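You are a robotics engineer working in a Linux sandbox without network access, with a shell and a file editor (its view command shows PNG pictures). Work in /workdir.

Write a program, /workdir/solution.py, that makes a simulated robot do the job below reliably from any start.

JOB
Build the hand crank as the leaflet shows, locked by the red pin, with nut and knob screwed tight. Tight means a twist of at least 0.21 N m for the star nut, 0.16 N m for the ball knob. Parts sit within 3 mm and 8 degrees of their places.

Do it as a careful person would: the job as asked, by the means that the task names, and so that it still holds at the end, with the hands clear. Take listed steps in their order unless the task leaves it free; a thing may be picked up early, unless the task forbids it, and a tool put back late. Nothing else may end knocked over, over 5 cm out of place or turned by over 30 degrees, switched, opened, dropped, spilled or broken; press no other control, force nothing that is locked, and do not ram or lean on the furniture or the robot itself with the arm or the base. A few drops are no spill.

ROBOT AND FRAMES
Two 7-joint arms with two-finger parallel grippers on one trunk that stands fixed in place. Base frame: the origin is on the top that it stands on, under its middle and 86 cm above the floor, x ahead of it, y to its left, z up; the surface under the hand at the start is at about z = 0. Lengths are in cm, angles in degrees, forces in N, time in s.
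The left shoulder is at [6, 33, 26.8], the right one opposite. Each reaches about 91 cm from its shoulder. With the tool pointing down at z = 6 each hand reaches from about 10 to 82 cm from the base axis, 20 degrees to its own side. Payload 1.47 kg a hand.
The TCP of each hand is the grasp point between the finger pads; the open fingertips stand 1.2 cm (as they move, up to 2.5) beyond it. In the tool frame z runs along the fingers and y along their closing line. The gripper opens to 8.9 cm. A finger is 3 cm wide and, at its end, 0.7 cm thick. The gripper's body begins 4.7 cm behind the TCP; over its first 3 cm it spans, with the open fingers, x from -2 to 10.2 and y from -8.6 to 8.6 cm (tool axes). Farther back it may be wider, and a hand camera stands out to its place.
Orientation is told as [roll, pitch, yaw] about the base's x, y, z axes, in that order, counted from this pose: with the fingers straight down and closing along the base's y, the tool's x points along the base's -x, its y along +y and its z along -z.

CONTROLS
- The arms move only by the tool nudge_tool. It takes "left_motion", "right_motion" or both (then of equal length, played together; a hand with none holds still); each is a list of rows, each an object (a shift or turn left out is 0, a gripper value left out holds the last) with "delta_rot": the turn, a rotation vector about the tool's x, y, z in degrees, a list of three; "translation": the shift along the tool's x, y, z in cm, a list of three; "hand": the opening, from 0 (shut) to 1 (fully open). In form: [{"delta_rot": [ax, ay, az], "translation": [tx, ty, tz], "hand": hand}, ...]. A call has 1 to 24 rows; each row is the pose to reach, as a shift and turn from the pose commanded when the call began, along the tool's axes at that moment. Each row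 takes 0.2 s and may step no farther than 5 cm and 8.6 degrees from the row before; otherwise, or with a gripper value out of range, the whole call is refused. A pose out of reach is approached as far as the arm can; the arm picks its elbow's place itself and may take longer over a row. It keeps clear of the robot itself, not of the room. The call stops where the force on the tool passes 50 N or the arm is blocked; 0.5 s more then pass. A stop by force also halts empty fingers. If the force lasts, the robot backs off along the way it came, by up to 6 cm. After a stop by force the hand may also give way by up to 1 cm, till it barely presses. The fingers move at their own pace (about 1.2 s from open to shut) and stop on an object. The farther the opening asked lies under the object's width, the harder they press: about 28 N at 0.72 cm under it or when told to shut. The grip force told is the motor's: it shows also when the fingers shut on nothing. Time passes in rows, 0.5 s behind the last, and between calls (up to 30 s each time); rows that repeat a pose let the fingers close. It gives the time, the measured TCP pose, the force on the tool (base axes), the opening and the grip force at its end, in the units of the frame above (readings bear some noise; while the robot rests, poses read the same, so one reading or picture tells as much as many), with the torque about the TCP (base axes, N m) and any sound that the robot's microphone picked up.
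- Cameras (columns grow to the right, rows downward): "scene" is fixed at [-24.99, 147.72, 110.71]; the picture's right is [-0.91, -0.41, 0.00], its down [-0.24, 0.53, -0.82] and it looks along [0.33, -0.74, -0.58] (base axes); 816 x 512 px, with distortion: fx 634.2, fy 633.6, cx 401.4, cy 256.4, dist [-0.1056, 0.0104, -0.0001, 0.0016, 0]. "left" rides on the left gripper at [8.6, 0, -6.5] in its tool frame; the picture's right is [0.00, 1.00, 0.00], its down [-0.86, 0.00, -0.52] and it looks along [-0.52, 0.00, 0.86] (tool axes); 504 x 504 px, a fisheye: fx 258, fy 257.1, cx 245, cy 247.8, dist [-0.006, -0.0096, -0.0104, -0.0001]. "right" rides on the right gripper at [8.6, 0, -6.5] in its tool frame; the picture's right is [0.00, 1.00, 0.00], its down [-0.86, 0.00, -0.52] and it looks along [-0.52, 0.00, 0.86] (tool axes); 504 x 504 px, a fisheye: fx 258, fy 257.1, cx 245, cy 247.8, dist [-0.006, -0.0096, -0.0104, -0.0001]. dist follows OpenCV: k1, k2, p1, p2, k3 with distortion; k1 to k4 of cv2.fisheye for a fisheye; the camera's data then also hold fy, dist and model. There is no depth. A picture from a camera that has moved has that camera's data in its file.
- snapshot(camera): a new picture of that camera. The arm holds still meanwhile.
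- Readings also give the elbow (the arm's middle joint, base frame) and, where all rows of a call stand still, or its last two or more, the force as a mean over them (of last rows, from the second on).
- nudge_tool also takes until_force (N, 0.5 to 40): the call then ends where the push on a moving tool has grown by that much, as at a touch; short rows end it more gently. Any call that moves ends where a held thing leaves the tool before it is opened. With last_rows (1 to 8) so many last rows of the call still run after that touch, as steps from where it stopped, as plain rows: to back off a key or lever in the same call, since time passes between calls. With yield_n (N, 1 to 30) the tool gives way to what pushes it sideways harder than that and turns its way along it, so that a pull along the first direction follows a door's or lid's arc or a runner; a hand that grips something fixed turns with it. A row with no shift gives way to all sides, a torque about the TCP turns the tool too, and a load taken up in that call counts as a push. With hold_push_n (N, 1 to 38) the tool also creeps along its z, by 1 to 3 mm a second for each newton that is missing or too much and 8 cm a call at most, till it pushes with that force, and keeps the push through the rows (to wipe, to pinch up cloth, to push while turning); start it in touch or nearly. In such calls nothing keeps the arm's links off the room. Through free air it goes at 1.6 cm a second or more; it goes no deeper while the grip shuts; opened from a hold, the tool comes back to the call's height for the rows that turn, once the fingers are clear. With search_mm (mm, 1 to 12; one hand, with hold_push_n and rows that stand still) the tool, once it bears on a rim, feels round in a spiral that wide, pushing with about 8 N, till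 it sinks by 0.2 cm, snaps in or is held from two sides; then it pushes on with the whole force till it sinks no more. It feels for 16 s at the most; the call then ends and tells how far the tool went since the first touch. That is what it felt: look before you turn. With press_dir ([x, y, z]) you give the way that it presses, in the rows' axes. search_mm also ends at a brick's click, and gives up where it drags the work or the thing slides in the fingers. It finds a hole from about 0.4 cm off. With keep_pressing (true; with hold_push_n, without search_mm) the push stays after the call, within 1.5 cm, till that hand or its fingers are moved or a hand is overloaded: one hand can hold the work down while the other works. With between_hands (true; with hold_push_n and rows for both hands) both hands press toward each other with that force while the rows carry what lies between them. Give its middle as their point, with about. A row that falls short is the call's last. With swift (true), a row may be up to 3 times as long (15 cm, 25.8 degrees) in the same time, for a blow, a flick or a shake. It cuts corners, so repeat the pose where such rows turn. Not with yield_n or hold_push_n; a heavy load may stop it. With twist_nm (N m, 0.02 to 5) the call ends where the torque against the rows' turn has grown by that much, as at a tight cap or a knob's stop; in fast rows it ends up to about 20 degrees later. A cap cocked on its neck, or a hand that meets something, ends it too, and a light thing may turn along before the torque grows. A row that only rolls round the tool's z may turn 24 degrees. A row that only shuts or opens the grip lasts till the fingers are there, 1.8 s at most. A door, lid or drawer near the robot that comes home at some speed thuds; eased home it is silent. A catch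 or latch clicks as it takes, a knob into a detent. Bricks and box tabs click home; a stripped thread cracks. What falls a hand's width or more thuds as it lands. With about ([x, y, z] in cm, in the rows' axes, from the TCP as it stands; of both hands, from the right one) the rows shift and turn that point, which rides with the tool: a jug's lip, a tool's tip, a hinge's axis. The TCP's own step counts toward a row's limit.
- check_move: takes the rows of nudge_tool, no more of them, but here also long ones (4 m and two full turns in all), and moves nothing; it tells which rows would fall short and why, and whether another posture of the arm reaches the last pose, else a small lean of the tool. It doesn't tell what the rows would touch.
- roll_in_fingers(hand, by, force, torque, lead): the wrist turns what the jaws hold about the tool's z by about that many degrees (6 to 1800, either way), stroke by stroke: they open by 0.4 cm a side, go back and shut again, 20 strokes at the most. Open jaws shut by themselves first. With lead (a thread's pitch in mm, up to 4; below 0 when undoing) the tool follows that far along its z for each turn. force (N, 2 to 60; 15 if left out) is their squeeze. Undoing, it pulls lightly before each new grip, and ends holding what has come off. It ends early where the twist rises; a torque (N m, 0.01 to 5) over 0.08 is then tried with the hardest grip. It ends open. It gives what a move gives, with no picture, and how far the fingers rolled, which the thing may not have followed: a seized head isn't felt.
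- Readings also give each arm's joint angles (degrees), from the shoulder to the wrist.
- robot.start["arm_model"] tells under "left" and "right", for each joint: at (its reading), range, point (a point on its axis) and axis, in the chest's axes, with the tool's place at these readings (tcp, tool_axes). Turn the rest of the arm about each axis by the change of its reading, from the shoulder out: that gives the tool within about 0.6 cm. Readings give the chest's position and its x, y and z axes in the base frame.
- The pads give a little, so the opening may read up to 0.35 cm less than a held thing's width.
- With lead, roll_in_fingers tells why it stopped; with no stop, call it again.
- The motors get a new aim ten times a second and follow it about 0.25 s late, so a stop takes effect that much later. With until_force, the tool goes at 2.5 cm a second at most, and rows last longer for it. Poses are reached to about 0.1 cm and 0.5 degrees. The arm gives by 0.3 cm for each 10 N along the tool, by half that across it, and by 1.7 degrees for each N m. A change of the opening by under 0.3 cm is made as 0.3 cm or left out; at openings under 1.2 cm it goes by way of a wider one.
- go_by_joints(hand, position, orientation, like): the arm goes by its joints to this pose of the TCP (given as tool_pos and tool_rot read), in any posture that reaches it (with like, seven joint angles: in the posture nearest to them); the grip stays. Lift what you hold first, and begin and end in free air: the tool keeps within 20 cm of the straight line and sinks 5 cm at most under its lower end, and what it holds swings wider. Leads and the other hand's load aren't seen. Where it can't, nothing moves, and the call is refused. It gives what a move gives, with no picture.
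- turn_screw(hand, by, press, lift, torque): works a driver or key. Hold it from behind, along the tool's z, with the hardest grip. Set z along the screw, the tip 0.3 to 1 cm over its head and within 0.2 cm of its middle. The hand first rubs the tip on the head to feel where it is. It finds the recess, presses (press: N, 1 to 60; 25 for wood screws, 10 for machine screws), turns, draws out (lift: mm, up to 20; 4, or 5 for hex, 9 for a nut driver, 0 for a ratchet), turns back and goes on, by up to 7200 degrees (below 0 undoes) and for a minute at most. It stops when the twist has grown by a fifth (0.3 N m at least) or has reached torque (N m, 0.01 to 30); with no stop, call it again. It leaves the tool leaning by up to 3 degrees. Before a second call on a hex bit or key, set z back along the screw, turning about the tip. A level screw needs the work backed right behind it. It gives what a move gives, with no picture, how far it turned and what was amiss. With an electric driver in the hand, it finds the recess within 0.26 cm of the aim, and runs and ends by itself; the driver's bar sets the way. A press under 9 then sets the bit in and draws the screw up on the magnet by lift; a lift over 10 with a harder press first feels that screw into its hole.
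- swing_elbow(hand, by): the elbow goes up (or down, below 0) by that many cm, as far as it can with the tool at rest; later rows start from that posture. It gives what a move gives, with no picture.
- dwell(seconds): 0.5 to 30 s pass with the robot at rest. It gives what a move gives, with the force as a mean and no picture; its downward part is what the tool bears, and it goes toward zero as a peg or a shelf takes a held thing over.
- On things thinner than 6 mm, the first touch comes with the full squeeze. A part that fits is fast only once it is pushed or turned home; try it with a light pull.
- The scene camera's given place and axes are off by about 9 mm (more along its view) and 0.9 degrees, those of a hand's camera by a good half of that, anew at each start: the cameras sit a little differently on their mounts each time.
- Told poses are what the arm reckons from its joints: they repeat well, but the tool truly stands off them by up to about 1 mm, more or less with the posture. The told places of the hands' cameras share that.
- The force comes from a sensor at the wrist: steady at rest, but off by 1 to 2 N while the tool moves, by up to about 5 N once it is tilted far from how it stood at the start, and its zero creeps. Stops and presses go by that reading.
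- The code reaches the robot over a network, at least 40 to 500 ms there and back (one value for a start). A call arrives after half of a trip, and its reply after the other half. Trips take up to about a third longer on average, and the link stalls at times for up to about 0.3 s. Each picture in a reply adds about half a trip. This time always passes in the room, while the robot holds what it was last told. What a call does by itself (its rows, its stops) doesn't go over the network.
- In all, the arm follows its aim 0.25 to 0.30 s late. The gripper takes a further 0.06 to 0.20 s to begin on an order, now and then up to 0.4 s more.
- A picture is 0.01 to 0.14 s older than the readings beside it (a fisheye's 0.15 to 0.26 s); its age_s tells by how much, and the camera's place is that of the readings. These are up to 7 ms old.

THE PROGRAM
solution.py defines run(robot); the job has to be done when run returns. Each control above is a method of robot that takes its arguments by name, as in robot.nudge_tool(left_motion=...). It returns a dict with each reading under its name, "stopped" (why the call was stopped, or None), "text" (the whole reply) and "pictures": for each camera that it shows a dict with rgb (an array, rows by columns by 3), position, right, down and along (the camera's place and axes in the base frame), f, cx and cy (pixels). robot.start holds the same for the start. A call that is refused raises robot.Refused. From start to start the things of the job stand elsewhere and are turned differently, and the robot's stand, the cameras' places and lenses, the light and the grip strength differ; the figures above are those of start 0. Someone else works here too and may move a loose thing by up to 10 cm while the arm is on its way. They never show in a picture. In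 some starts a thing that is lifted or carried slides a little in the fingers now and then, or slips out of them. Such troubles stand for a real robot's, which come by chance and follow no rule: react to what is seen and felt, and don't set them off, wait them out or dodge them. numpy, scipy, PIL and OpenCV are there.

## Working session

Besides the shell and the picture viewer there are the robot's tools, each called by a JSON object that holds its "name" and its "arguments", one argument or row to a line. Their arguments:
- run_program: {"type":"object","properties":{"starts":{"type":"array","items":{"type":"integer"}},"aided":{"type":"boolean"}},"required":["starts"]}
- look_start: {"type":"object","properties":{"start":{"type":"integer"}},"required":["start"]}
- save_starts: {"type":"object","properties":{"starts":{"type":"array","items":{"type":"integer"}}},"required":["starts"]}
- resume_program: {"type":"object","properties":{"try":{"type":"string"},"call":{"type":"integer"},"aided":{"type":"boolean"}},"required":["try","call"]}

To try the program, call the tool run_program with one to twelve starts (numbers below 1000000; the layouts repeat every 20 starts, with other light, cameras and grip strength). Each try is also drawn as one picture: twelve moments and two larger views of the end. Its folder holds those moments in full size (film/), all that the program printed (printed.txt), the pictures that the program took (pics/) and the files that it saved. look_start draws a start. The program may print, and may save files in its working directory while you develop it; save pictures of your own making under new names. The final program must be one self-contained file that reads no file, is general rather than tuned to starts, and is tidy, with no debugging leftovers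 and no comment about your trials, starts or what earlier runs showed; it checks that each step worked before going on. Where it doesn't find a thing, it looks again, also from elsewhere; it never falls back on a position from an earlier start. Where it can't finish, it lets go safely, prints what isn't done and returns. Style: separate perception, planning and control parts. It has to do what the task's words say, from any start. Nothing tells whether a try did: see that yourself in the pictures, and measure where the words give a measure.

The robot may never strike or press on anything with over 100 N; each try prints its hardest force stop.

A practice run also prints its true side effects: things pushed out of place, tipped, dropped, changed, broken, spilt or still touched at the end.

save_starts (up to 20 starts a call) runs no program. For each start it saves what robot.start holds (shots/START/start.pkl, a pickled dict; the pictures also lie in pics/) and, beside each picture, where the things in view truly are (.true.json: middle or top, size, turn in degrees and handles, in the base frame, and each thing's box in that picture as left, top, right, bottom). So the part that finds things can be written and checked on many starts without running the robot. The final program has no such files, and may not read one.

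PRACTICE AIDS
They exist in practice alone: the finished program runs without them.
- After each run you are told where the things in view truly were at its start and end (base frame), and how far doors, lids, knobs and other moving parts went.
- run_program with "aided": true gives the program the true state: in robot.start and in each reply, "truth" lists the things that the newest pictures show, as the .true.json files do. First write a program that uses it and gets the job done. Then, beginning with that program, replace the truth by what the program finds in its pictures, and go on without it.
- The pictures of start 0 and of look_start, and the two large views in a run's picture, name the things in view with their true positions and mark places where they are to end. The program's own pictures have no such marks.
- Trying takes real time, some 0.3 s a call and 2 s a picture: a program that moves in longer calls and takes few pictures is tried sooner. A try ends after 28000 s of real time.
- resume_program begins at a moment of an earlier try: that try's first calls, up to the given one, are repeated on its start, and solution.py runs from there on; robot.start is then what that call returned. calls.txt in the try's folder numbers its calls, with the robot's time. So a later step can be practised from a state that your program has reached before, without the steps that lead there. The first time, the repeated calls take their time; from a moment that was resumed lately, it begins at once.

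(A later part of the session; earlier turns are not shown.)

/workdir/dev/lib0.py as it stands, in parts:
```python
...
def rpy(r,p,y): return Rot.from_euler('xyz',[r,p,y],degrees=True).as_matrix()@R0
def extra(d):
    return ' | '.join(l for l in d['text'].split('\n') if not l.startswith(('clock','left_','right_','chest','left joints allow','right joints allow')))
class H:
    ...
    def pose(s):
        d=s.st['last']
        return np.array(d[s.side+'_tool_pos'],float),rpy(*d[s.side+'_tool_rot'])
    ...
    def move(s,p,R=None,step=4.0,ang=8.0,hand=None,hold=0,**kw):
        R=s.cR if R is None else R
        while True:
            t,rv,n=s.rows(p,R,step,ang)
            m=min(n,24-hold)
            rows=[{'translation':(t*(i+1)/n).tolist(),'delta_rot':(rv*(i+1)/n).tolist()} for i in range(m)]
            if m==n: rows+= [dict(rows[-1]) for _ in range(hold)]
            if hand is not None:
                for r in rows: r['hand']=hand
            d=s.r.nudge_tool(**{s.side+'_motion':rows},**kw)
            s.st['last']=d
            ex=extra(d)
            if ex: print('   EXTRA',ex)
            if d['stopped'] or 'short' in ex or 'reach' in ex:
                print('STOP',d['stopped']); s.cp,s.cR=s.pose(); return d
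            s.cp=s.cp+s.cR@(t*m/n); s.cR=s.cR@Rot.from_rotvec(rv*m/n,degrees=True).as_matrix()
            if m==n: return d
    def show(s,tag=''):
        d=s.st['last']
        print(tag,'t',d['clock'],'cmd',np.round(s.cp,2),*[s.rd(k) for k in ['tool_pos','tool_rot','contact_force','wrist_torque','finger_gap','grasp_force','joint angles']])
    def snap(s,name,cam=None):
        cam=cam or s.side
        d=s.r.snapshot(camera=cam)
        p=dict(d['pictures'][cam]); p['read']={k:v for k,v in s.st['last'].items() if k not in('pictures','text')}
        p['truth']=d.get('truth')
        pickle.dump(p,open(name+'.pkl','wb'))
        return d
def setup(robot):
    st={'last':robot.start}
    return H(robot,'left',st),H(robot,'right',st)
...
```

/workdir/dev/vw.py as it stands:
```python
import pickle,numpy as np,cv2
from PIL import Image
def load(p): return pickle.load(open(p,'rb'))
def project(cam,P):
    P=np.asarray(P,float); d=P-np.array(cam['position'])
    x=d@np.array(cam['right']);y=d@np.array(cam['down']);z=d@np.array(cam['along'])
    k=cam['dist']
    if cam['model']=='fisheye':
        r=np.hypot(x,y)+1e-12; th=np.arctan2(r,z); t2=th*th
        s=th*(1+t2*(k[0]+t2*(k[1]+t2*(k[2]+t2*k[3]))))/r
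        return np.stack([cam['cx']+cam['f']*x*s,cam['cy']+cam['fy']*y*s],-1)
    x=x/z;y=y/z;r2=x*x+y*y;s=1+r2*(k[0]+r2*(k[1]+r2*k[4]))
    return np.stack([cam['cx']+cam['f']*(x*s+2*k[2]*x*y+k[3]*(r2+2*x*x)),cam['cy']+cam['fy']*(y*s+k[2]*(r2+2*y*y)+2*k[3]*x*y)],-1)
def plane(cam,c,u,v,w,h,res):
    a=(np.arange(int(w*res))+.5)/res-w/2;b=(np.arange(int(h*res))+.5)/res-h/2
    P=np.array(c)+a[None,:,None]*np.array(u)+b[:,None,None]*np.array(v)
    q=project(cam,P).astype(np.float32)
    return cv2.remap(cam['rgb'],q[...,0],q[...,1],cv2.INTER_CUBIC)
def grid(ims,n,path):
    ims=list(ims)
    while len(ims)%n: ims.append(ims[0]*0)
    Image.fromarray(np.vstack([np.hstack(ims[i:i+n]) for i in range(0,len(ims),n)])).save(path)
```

View /workdir/v/a.png

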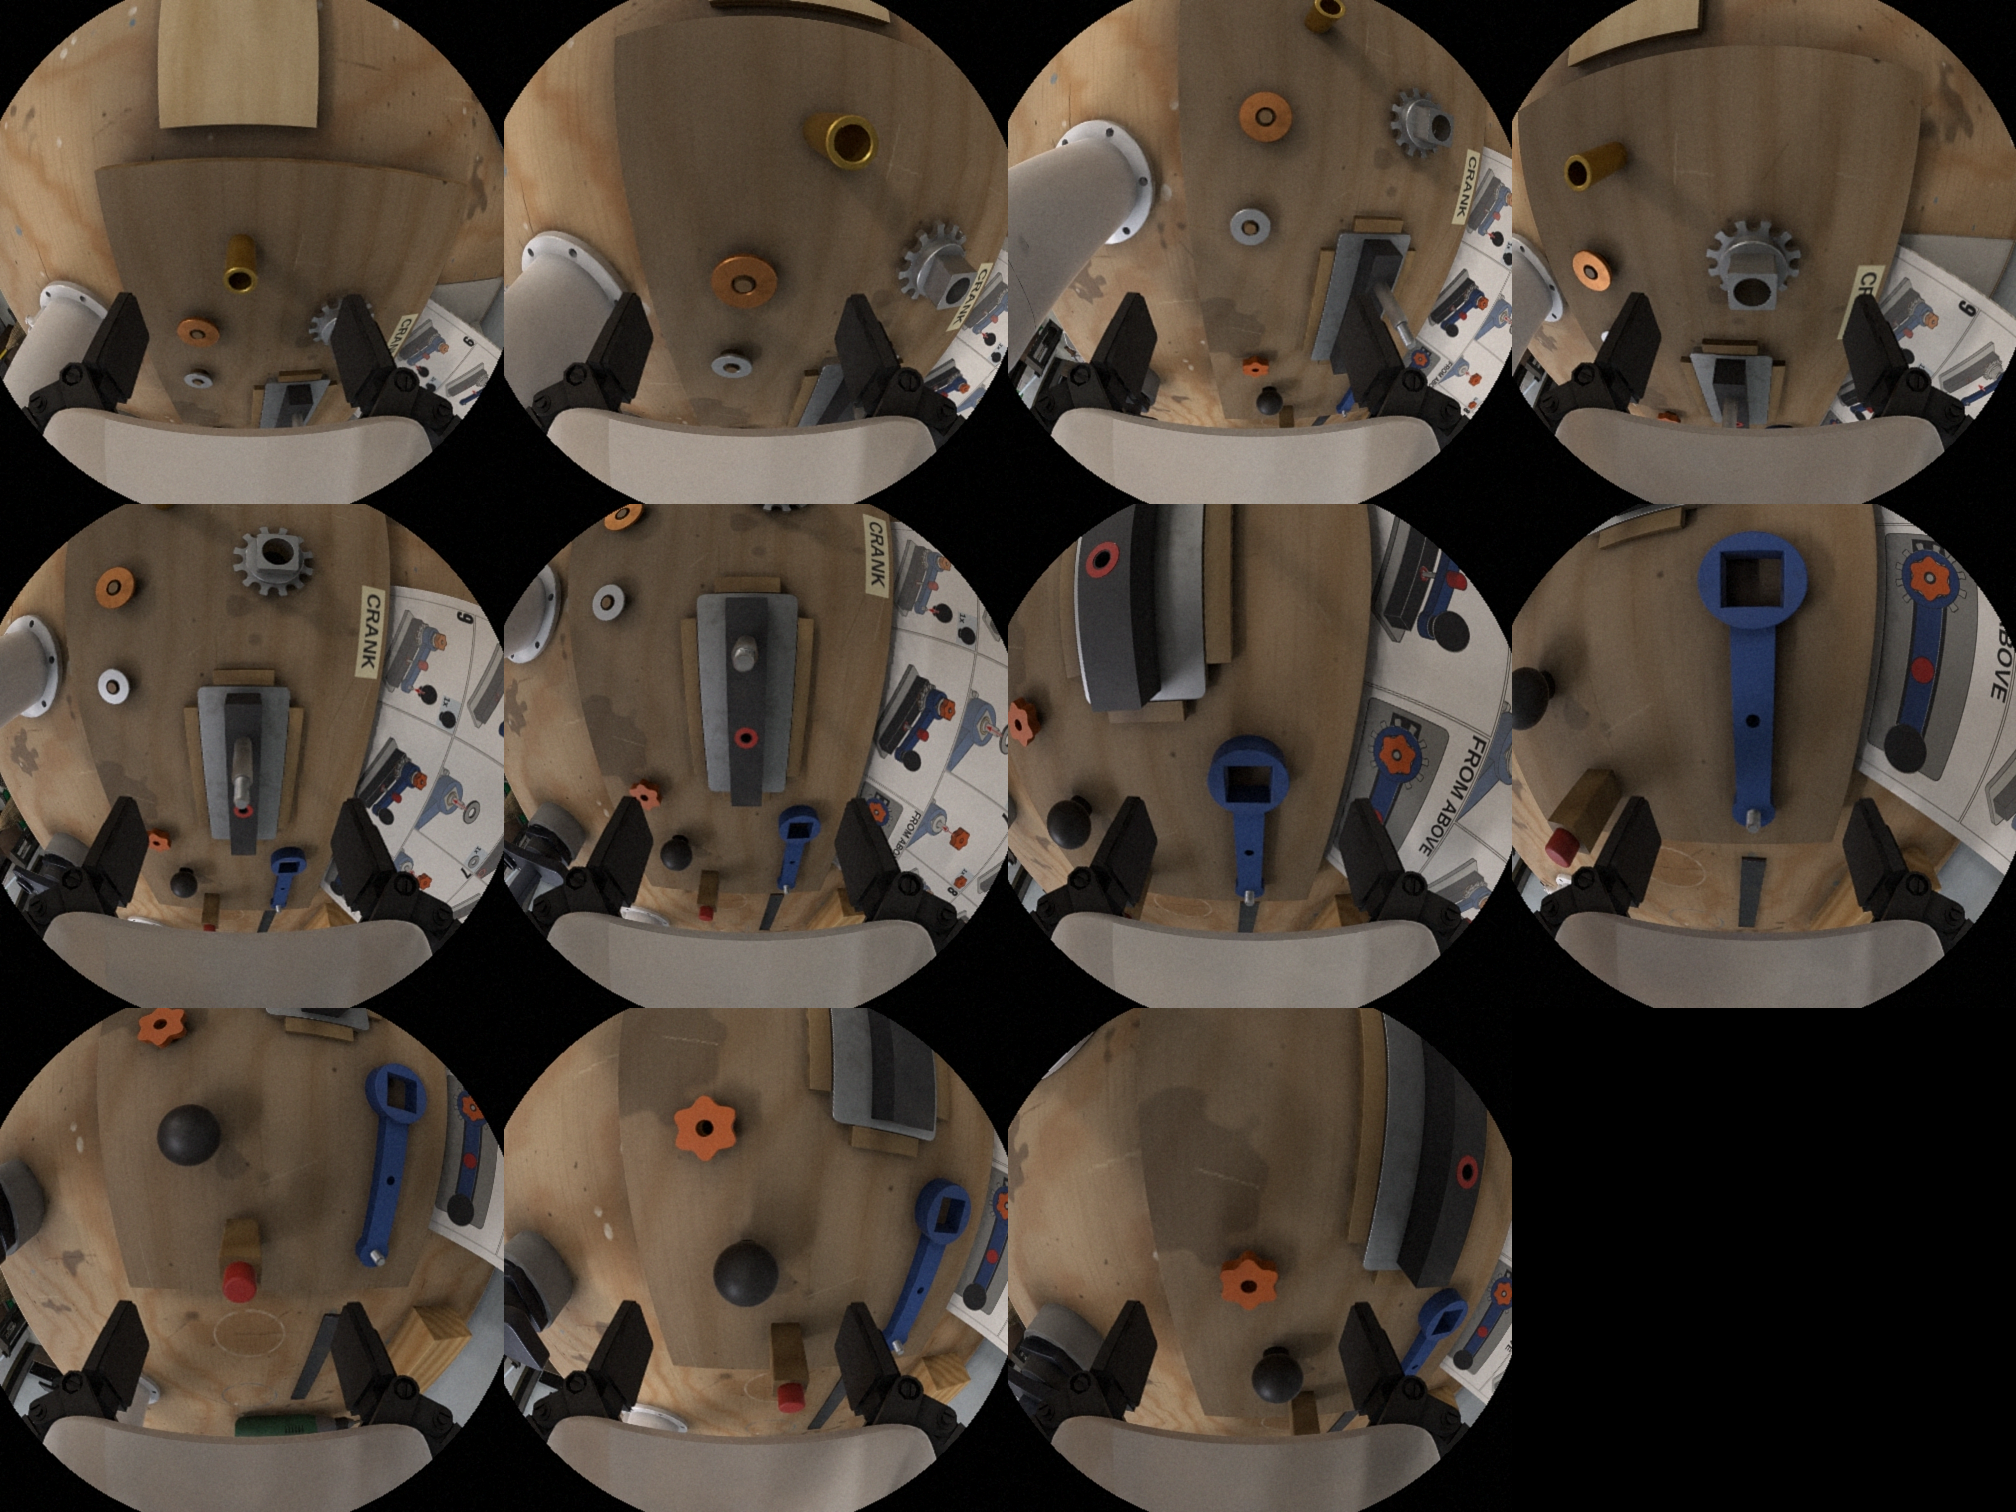

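View /workdir/runs/003_start7/film.png

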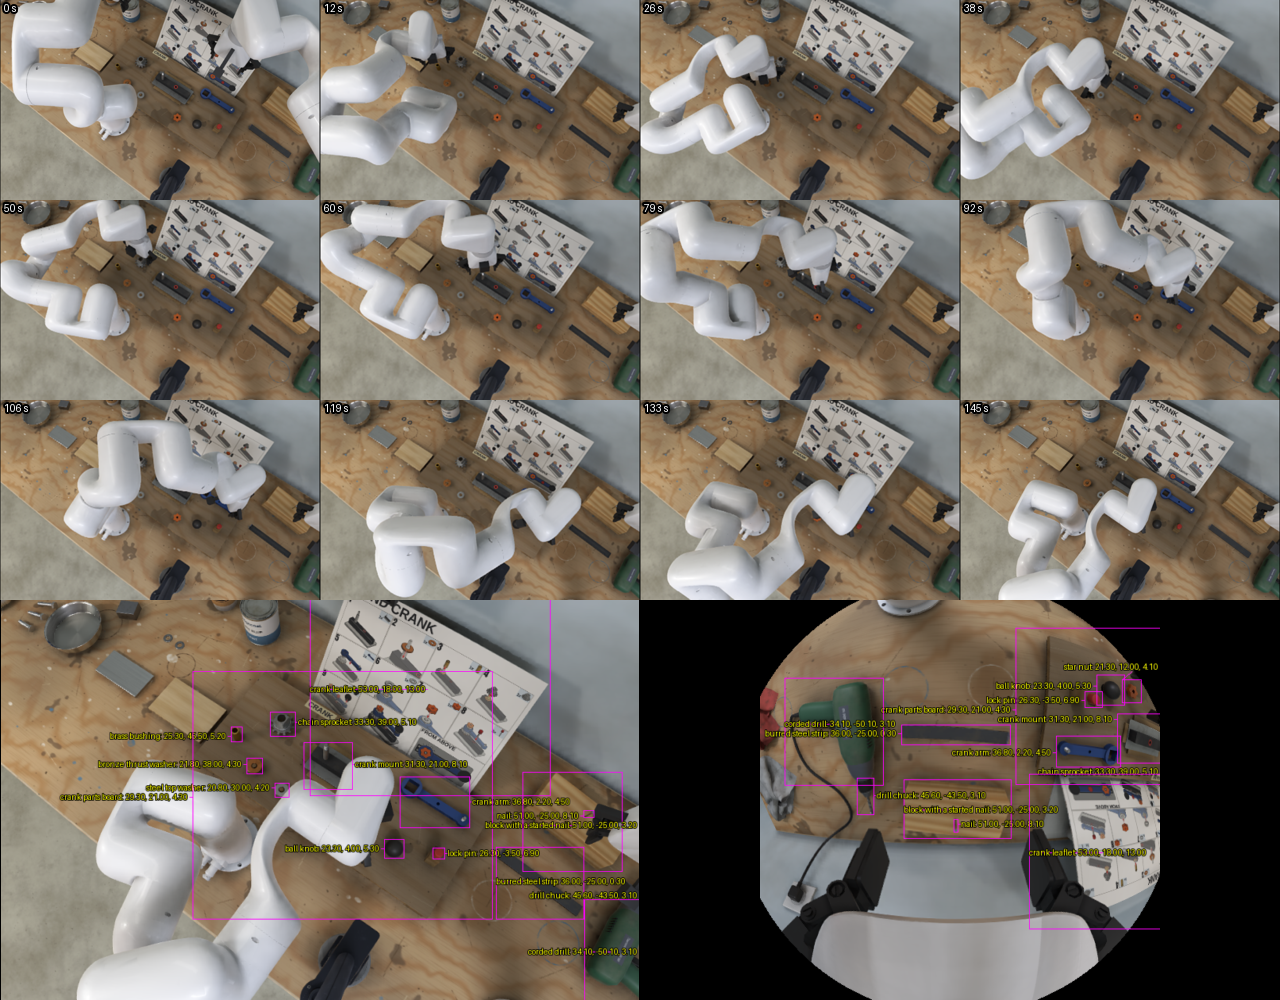

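```bash
cd /workdir/dev; cat > ba.py <<'E'
from vw import *
import glob,sys
from scipy.optimize import least_squares
from scipy.spatial.transform import Rotation as Rot
def axes(c): return np.stack([c['right'],c['down'],c['along']],1)
def rays(c,uv):
    x=(uv[...,0]-c['cx'])/c['f'];y=(uv[...,1]-c['cy'])/c['fy'];td=np.hypot(x,y)+1e-12;k=c['dist'];t=td.copy()
    for _ in range(8):
        t2=t*t;t=td/(1+t2*(k[0]+t2*(k[1]+t2*(k[2]+t2*k[3]))))
    return np.stack([x/td*np.sin(t),y/td*np.sin(t),np.cos(t)],-1)
def corr(c,p):
    A=axes(c);c=dict(c);c['position']=c['position']+A@p[:3];B=A@Rot.from_rotvec(p[3:6],degrees=True).as_matrix()
    c['right'],c['down'],c['along']=B.T;return c
def calib(C,z0=3.3,ctr=(30,21),W=90):
    res=12;sift=cv2.SIFT_create(contrastThreshold=0.008)
    F=[]
    for c in C:
        im=plane(c,[*ctr,z0],[1,0,0],[0,1,0],W,W,res)
        a=(np.arange(W*res)+.5)/res-W/2
        P=np.stack([*np.meshgrid(a+ctr[0],a+ctr[1]),np.full((W*res,)*2,z0)],-1);q=project(c,P)
        m=(np.hypot(q[...,0]-c['cx'],q[...,1]-c['cy'])<235)&(q[...,1]<385)&~((q[...,1]>275)&(abs(q[...,0]-c['cx'])>70))
        k,d=sift.detectAndCompute(cv2.cvtColor(im,cv2.COLOR_RGB2GRAY),m.astype(np.uint8))
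        xy=(np.array([x.pt for x in k])+.5)/res-W/2+ctr
        F.append((xy,d,rays(c,project(c,np.c_[xy,np.full(len(xy),z0)]))))
    M=[]
    bf=cv2.BFMatcher()
    for i in range(len(C)):
        for j in range(i):
            for m,n in bf.knnMatch(F[i][1],F[j][1],k=2):
                if m.distance<.7*n.distance and np.linalg.norm(F[i][0][m.queryIdx]-F[j][0][m.trainIdx])<4:
                    M.append((i,j,*F[i][2][m.queryIdx],*F[j][2][m.trainIdx]))
    M=np.array(M);I=M[:,0].astype(int);J=M[:,1].astype(int)
    def f(p,full=False):
        D=[corr(c,p) for c in C];A=np.array([axes(c) for c in D]);O=np.array([c['position'] for c in D])
        a=np.einsum('nij,nj->ni',A[I],M[:,2:5]);b=np.einsum('nij,nj->ni',A[J],M[:,5:8])
        w=O[J]-O[I];ab=(a*b).sum(1);s=((a*w).sum(1)-ab*(b*w).sum(1))/(1-ab*ab+1e-9);t=(ab*(a*w).sum(1)-(b*w).sum(1))/(1-ab*ab+1e-9)
        n=np.cross(a,b);n/=np.linalg.norm(n,axis=1)[:,None]
        r=(w*n).sum(1)/(np.maximum(s,5)+np.maximum(t,5))*2*258
        if full: return r,O[I]+a*s[:,None]
        return np.r_[r,p[:3]/.5,p[3:]/.5]
    r=least_squares(f,np.zeros(6),loss='cauchy',f_scale=.7)
    e,P=f(r.x,True)
    return r.x,e,P
if __name__=='__main__':
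    C=[load(p) for p in sorted(glob.glob('../runs/003_start7/*.pkl'))]
    x,e,P=calib(C)
    print(x,len(e),np.median(abs(e)),np.histogram(P[:,2],np.arange(-1,5,.1)))
    np.save('c7.npy',x)
    print(C[0]['position'],C[0]['right'],C[0]['read']['left_tool_pos'])
E
time python3 ba.py
```

```text
[ 0.39371327  0.21854685  0.19635141  0.48901904 -0.42149743 -0.16782915] 10016 0.40466075830089077 (array([  13,   17,   16,   36,   59,  104,  195,  186,  104,   72,   39,
         30,   25,   19,   17,   23,   48,   57,   51,   44,   24,   22,
         24,   25,   18,   23,   21,   28,   28,   31,   41,   35,   21,
         41,   47,   62,   81,  238, 1333, 2734,  382,  153,   95,  105,
        141,  110,  118,  134,   97,  119,  146,  173,  112,   99,  100,
        121,   88,   59,   60]), array([-1.00000000e+00, -9.00000000e-01, -8.00000000e-01, -7.00000000e-01,
       -6.00000000e-01, -5.00000000e-01, -4.00000000e-01, -3.00000000e-01,
       -2.00000000e-01, -1.00000000e-01, -2.22044605e-16,  1.00000000e-01,
        2.00000000e-01,  3.00000000e-01,  4.00000000e-01,  5.00000000e-01,
        6.00000000e-01,  7.00000000e-01,  8.00000000e-01,  9.00000000e-01,
        1.00000000e+00,  1.10000000e+00,  1.20000000e+00,  1.30000000e+00,
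        1.40000000e+00,  1.50000000e+00,  1.60000000e+00,  1.70000000e+00,
        1.80000000e+00,  1.90000000e+00,  2.00000000e+00,  2.10000000e+00,
        2.20000000e+00,  2.30000000e+00,  2.40000000e+00,  2.50000000e+00,
        2.60000000e+00,  2.70000000e+00,  2.80000000e+00,  2.90000000e+00,
        3.00000000e+00,  3.10000000e+00,  3.20000000e+00,  3.30000000e+00,
        3.40000000e+00,  3.50000000e+00,  3.60000000e+00,  3.70000000e+00,
        3.80000000e+00,  3.90000000e+00,  4.00000000e+00,  4.10000000e+00,
        4.20000000e+00,  4.30000000e+00,  4.40000000e+00,  4.50000000e+00,
        4.60000000e+00,  4.70000000e+00,  4.80000000e+00,  4.90000000e+00]))
[27.96 44.08 14.45] [ 0.7087 -0.7055  0.0028] [21.82, 37.98, 8.02]
real	0m31.608s
user	0m45.433s
sys	0m2.574s
```

```bash
cd /workdir/dev; cat > meas.py <<'E'
from ba import *
x=np.load('c7.npy')
def get(n):
    c=corr(load(f'../runs/003_start7/{n}.pkl'),x);c['position']=c['position']+[0,0,.35];c['rgb']=(255*(c['rgb']/255.)**.7).astype(np.uint8);return c
def gridl(im,res,st=1):
    im=im.copy();h,w=im.shape[:2]
    for i in np.arange(-20,20,st):
        for j in np.arange(-20,20,st):
            cv2.circle(im,(int(round(w/2-.5+i*res)),int(round(h/2-.5+j*res))),2 if i%1==0 and j%1==0 else 1,(0,255,0) if i or j else (255,0,255),-1)
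    return im
def top(n,p,w=6,h=6,res=80): return gridl(plane(get(n),p,[1,0,0],[0,-1,0],w,h,res),res,.5)
def side(n,p,w=6,h=6,res=80):
    c=get(n);d=np.array(p)-c['position'];d[2]=0;d/=np.linalg.norm(d)
    return gridl(plane(c,p,[d[1],-d[0],0],[0,0,-1],w,h,res),res,.5)
if __name__=='__main__':
  grid([top('bronze_90',[25.3,45.5,7.08]),top('bronze_90',[21.8,38,4.5]),top('spindle_90',[20.8,30,4.4]),top('steel_45',[20.8,30,4.4]),
  top('sprocket_90',[33.3,39,7.0]),top('sprocket_90',[33.3,39,4.0]),top('spindle_90',[33.3,39,7.0]),top('spindle_90',[33.3,39,4.0]),
  top('stud_90',[36.8,8,5.1]),top('hub_90',[36.8,8,5.1]),top('knob_90',[21.3,12,4.9]),top('nut_90',[21.3,12,4.9])],4,'../v/a.png')
E
python3 meas.py
```

```text
(no output)
```

View /workdir/v/a.png

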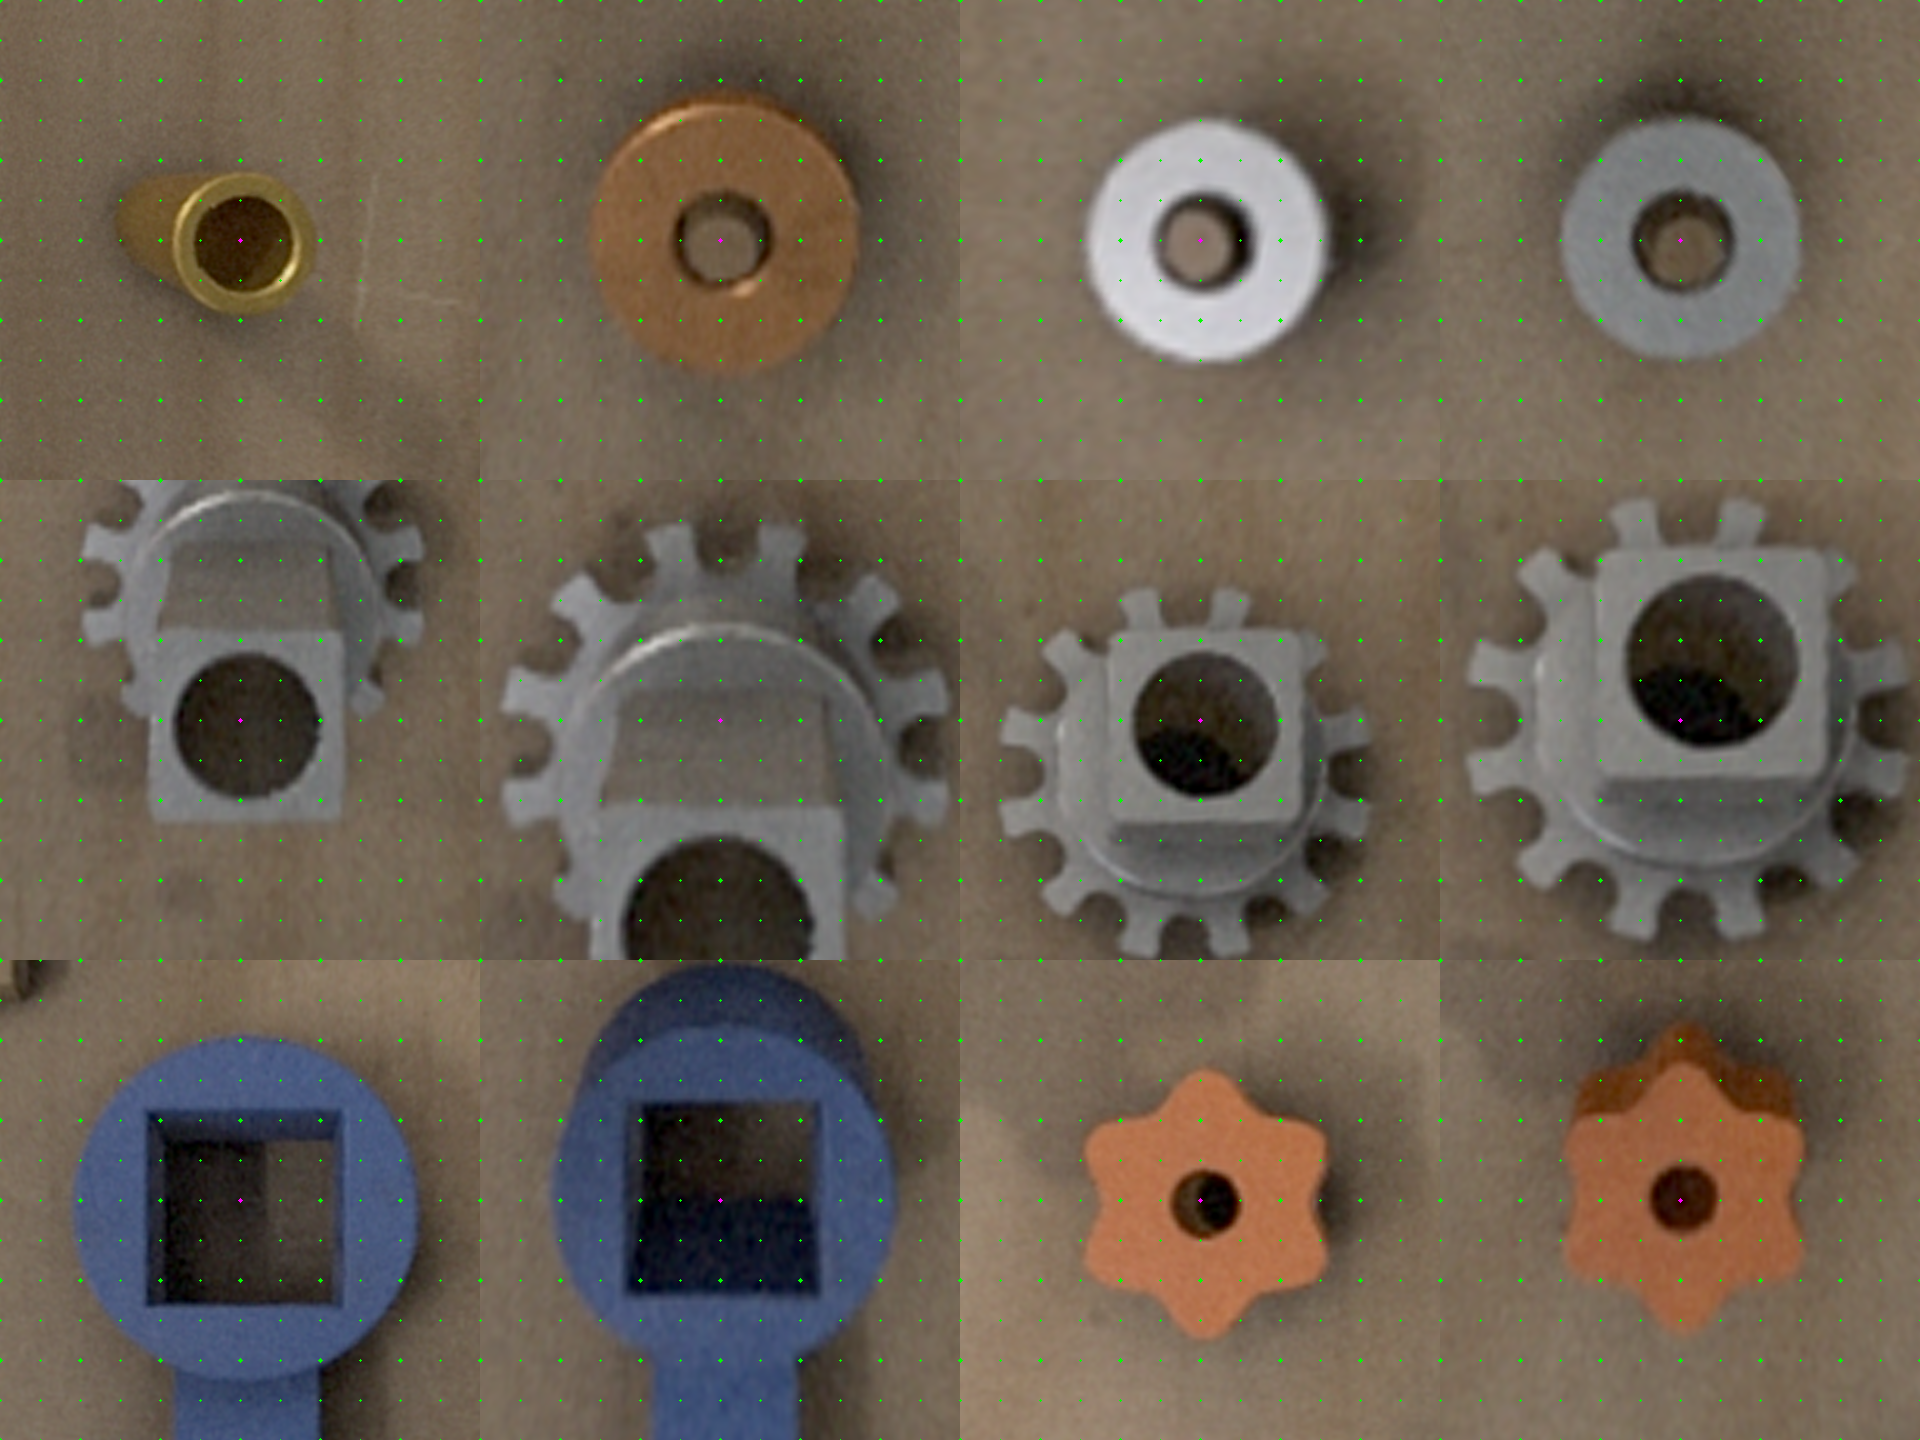

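```bash
cd /workdir/dev; python3 -c "
from meas import *
grid([side('steel_45',[31.3,26.5,9.5],6,9),side('sprocket_180',[31.3,26.5,9.5],6,9),side('stud_90',[26.3,-3.5,7.5],6,9),side('hub_90',[23.3,4,5.5],6,9)],4,'../v/a.png')
a=np.array(Image.open('../v/a.png'))
b=np.hstack([top('hole_90',[31.3,21,6.7],10,20,48),top('hole_180',[31.3,21,4.1],10,20,48),top('stud_90',[36.8,2,4.6],10,20,48),top('knob_180',[36.8,2,4.6],10,20,48)])
Image.fromarray(np.vstack([a,b])).save('../v/a.png')
"
```

```text
(no output)
```

View /workdir/v/a.png

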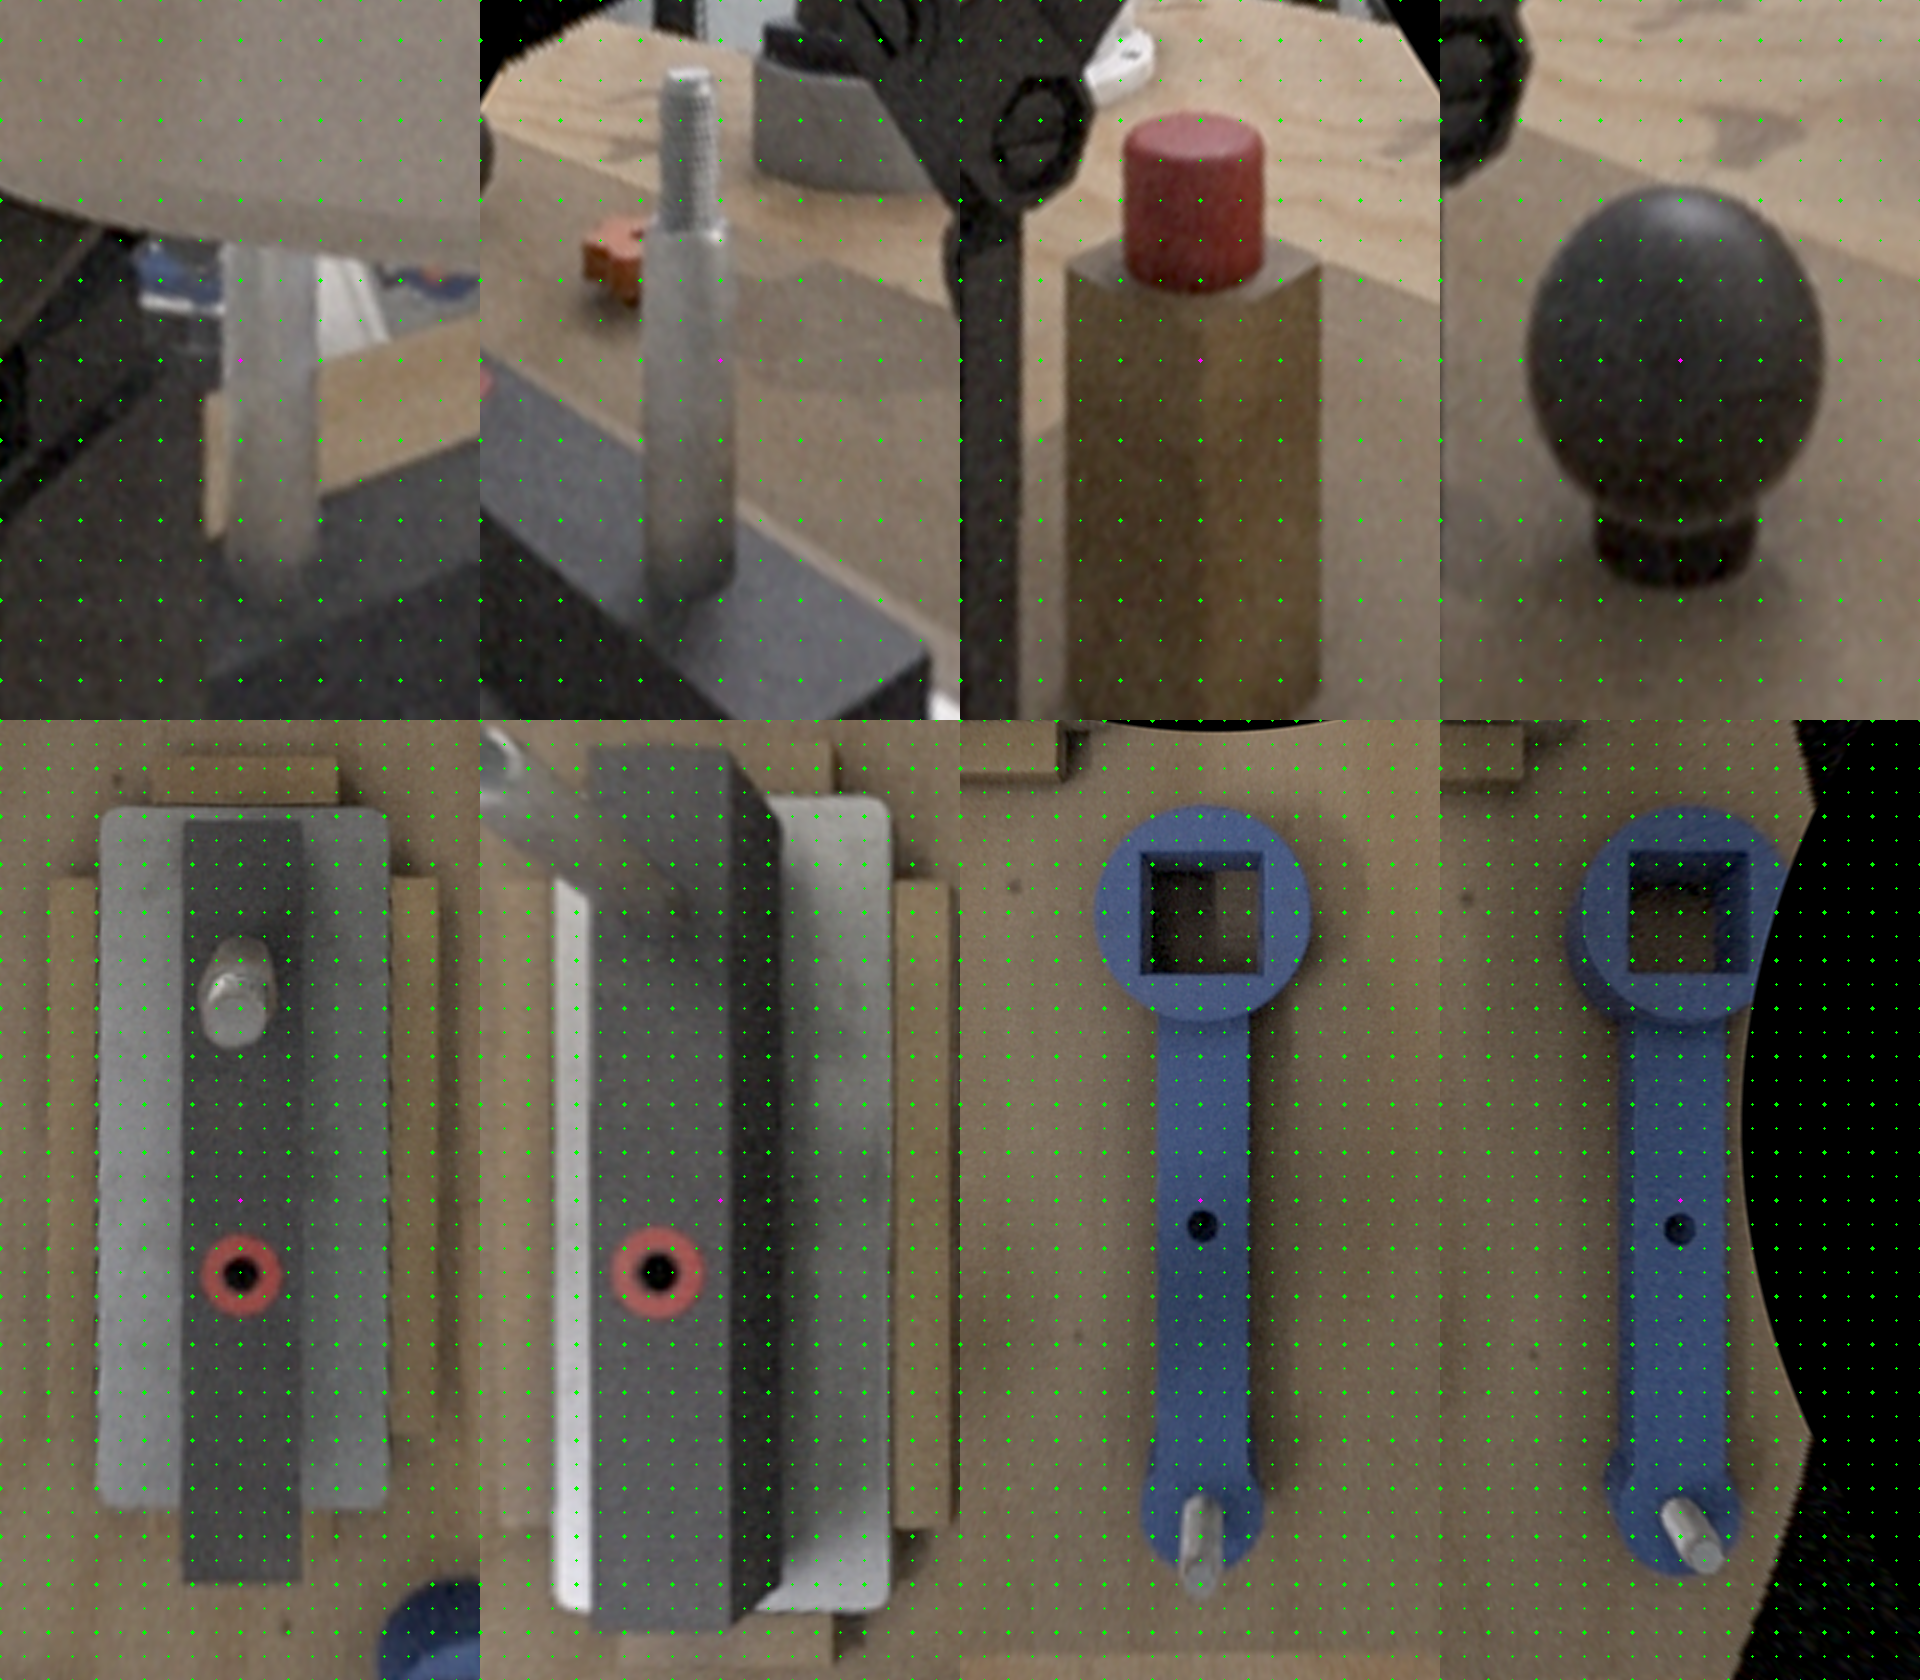

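```bash
cd /workdir; python3 - <<'E'
s=open('dev/lib0.py').read()
s=s.replace("if d['stopped'] or 'short' in ex or 'reach' in ex:","if d['stopped'] or 'short' in ex or 'reach' in ex or kw.get('hold_push_n'):")
s=s.replace("print('STOP',d['stopped']); s.cp","s.cp")
s=s.replace("    def show(","""    def grip(s,gap,n=1):
        d=s.r.nudge_tool(**{s.side+'_motion':[{'hand':min(1,gap/8.9)}]*n}); s.st['last']=d
        if extra(d): print('   EXTRA',extra(d))
    def call(s,name,**kw):
        d=getattr(s.r,name)(**kw); s.st['last']=d; print('   ',name,extra(d)); s.cp,s.cR=s.pose(); return d
    def fine(s,p,R=None):
        R=s.cR if R is None else R
        s.move(p,R)
        for i in range(3):
            q,Q=s.pose()
            if np.linalg.norm(q-p)<.025: break
            s.cp,s.cR=q,Q
            s.move(p,R)
    def show(""")
s+="""
def tr(d,*names):
    for t in d['truth']:
        if any(n in t['name'] for n in names): print('      TRUE',t['name'],t['centre'],t.get('yaw'),t.get('tilt'),t.get('foot_top_z'))
"""
open('dev/lib0.py','w').write(s)
E
cat > dev/e3.py <<'E'
def run(robot):
    L,R=setup(robot)
    d=R.move([36,-25,30],rpy(0,0,0))
    Y=rpy(0,0,-90)
    L.move([33,33,20],Y); L.show()
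    L.move([31,34,8],Y)
    for g in (8.9,3.4,1.8):
        L.grip(g); 
        L.move([31,34,1.2+3.3+(.5 if g>8 else 1.8)],Y)
        L.move(L.cp-[0,0,1.2],Y,step=.05,until_force=2); L.show(f'touch {g}')
        L.call('dwell',seconds=.5); L.show()
        L.move([31,34,8],Y); L.show()
    for k in range(4):
        L.move(L.cp+[.02,.02,0]); L.show('step')
    def pick(n,xy,z,w):
        L.grip(w+1.5)
        L.move([*L.cp[:2],17],Y); L.move([*xy,17],Y); L.fine([*xy,z+3],Y); tr(L.snap(n+'_a'),n)
        L.fine([*xy,z],Y); L.show(n+' at'); L.snap(n+'_b')
        L.grip(0); L.show(n+' grip'); L.snap(n+'_c')
        L.move([*xy,z+3],Y,step=1,hold=1); L.show(n+' up'); tr(L.snap(n+'_d'),n)
    def put(n,xy,z0,z1,w):
        L.move([*L.cp[:2],z0+1],Y); L.move([*xy,z0+1],Y); L.fine([*xy,z0],Y); L.show(n+' over'); tr(L.snap(n+'_e'),n)
        while L.cp[2]>z1+.01:
            d=L.move([*xy,max(z1,L.cp[2]-2.4)],Y,step=.1,until_force=3); L.show(n+' down')
            if d['stopped'] or 'touch' in extra(d):
                if L.cp[2]>z1+.5:
                    tr(L.snap(n+'_f'),n)
                    L.call('nudge_tool',left_motion=[{}]*3,hold_push_n=8,search_mm=3); L.show(n+' search'); xy=L.cp[:2]
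                    k=put.k=getattr(put,'k',0)+1
                    if k>12: raise SystemExit
                else: break
        tr(L.snap(n+'_g'),n)
        L.grip(w+1); L.move([*L.cp[:2],17],Y,hold=1); tr(L.snap(n+'_h'),n)
    S=(36.3,26.0)
    pick('bronze',(26.8,38),3.9+2.44,3.4); put('bronze',S,13.2-.2+2.44,6.85-.2+2.44-.3,3.4)
    pick('bushing',(30.3,45.5),5.3+2.5,1.8); put('bushing',S,13.2+2+2.5,7.25+2+2.5-.3,1.8)
    pick('sprocket',(38.3,39),5.5+2.5,2.4); put('sprocket',S,13.2+2.2+2.5,7.25+2.2+2.5-.3,2.4)
E
cat dev/lib0.py dev/e3.py > solution.py
```

```text
(no output)
```

{"name": "run_program", "arguments": {
  "starts": [1],
  "aided": true
}}

```text
start 1: the program ran to its end; ended at 296 s after 153 calls; force stops 0; side effects: crank sprocket is still touched; picture: runs/004_start1/film.png
truly, at the start (base frame, cm): bronze thrust washer middle [26.8, 38.0, 4.3], turned -90.0 degrees; brass bushing middle [30.3, 45.5, 5.2], turned -90.0 degrees; chain sprocket middle [38.3, 39.0, 5.1], turned -90.0 degrees; crank arm middle [41.8, 2.2, 4.5], turned -90.0 degrees; steel top washer middle [25.8, 30.0, 4.2], turned -90.0 degrees; lock pin middle [31.3, -3.5, 6.9], turned -90.0 degrees; star nut middle [26.3, 12.0, 4.1], turned -90.0 degrees; ball knob middle [28.3, 4.0, 5.3], turned -90.0 degrees; nut middle [58.4, 41.8, 37.6], turned 102.0 degrees; wing nut middle [58.4, 32.0, 38.1], turned 102.0 degrees; plywood sample middle [30.0, 61.0, 0.6], turned 90.0 degrees; bottom third sixteen-drawer parts cabinet drawer middle [61.3, 40.2, 38.9], slid to 0.0 (shut 0.0, open 12.5); bottom right sixteen-drawer parts cabinet drawer middle [61.3, 30.5, 38.9], slid to 0.0 (shut 0.0, open 12.5); crank mount middle [36.3, 21.0, 8.1],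 turned -90.0 degrees; crank leaflet middle [58.0, 18.0, 13.0], turned -90.0 degrees; crank parts board middle [34.3, 21.0, 4.3], turned -90.0 degrees
truly, at the end (base frame, cm): bronze thrust washer middle [36.2, 26.1, 6.8], turned -89.0 degrees; brass bushing middle [36.2, 26.1, 8.9], turned -90.0 degrees; chain sprocket middle [36.2, 26.1, 9.8], turned -92.0 degrees; crank arm middle [41.8, 2.2, 4.5], turned -90.0 degrees; steel top washer middle [25.8, 30.0, 4.2], turned -90.0 degrees; lock pin middle [31.3, -3.5, 6.9], turned -90.0 degrees; star nut middle [26.3, 12.0, 4.1], turned -90.0 degrees; ball knob middle [28.3, 4.0, 5.3], turned -90.0 degrees; crank mount middle [36.3, 21.1, 8.1], turned -90.0 degrees; crank parts board middle [34.3, 21.0, 4.3], turned -90.0 degrees; crank leaflet middle [58.0, 18.0, 13.0], turned -90.0 degrees; nail middle [56.0, -25.0, 8.1], slid to 0.0 (shut 0.0, open 3.6); burred steel strip middle [41.0, -25.0, 0.3], turned 86.0 degrees; block with a started nail middle [56.0, -25.0, 3.2], turned 83.0 degrees; corded drill middle [39.1, -50.1, 3.1], turned 180.0 degrees; drill chuck middle [50.6, -43.5, 3.1], turned to 0.0 degrees (shut 0.0, open 360.0)
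truly, parts that move: bottom third sixteen-drawer parts cabinet drawer slides from 0 (shut) to 125 (open) mm: 0 at the start, 0 to 0 on the way, 0 at the end; bottom right sixteen-drawer parts cabinet drawer slides from 0 (shut) to 125 (open) mm: 0 at the start, 0 to 0 on the way, 0 at the end; nail slides from 0 (shut) to 36 (open) mm: 0 at the start, 0 to 0 on the way, 0 at the end; drill chuck turns from 0 (shut) to 360 (open) degrees: 0 at the start, 0 to 0 on the way, 0 at the end
8] [2.3, 0.2, -92.0] [0.4, 1.1, 0.2] [-0.02, 0.12, 0.0] 2.4 27.6 [-10.1, -26.8, 25.0, 158.7, 14.8, 44.6, 90.2]
   EXTRA stopped in row 3 (left hand): the force on the tool changed by as much as was asked; the commanded pose now lies on the row's line, as far along as the tool got
sprocket down t 272.8 cmd [36.16 25.9  12.8 ] [36.16, 25.9, 12.8] [2.0, 0.1, -91.9] [0.0, 0.5, 0.1] [-0.05, 0.02, -0.01] 2.4 28.2 [-10.2, -26.6, 25.0, 158.5, 14.8, 44.8, 90.3]
      TRUE chain sprocket [36.3, 25.9, 10.0] -92.0 2 [8.1, 11.9]
    nudge_tool the left tool went since the first touch: [-0.12, 0.28, -0.09] | stopped in row 3 (left hand): it sank and bears again, or is held from two sides; the commanded pose is now the measured one
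sprocket search t 280.7 cmd [36.07 26.19 12.71] [36.07, 26.19, 12.71] [2.5, -0.8, -91.7] [0.8, -0.6, -2.2] [-0.04, 0.07, 0.0] 2.4 28.2 [-9.8, -27.2, 23.9, 159.4, 15.8, 44.2, 89.0]
   EXTRA stopped in row 3 (left hand): the force on the tool changed by as much as was asked; the commanded pose now lies on the row's line, as far along as the tool got
sprocket down t 281.9 cmd [36.1  26.14 12.72] [36.1, 26.14, 12.72] [2.5, -0.3, -91.7] [0.7, -0.3, -2.3] [-0.02, 0.02, 0.01] 2.4 28.1 [-10.0, -27.1, 24.3, 159.2, 15.3, 44.2, 89.6]
      TRUE chain sprocket [36.2, 26.1, 9.9] -92.0 2 [7.9, 11.9]
    nudge_tool the left tool went since the first touch: [-0.11, -0.21, -0.03] | stopped in row 3 (left hand): it sank and bears again, or is held from two sides; the commanded pose is now the measured one
sprocket search t 287.9 cmd [36.06 25.93 12.67] [36.06, 25.93, 12.67] [2.7, 0.1, -91.2] [0.3, 1.0, -2.0] [-0.01, 0.05, 0.01] 2.4 27.9 [-10.0, -27.2, 25.1, 159.3, 15.2, 44.0, 90.9]
   EXTRA stopped in row 3 (left hand): the force on the tool changed by as much as was asked; the commanded pose now lies on the row's line, as far along as the tool got
sprocket down t 289.4 cmd [36.1  25.93 12.65] [36.1, 25.93, 12.65] [2.5, 0.1, -91.2] [0.9, 0.1, -0.8] [0.02, 0.11, 0.01] 2.4 27.7 [-10.1, -26.9, 25.1, 159.1, 15.1, 44.1, 90.9]
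      TRUE chain sprocket [36.2, 25.9, 9.8] -91.0 2 [7.9, 11.8]
    nudge_tool the left tool went since the first touch: [-0.03, 0.27, -0.05] | stopped in row 3 (left hand): it sank and bears again, or is held from two sides; the commanded pose is now the measured one
sprocket search t 296.4 cmd [36.1  26.17 12.57] [36.1, 26.17, 12.57] [2.8, -0.4, -91.8] [1.3, -1.3, -2.2] [-0.05, 0.04, 0.0] 2.4 28.1 [-9.8, -27.1, 24.2, 159.6, 15.5, 43.6, 89.2]
```

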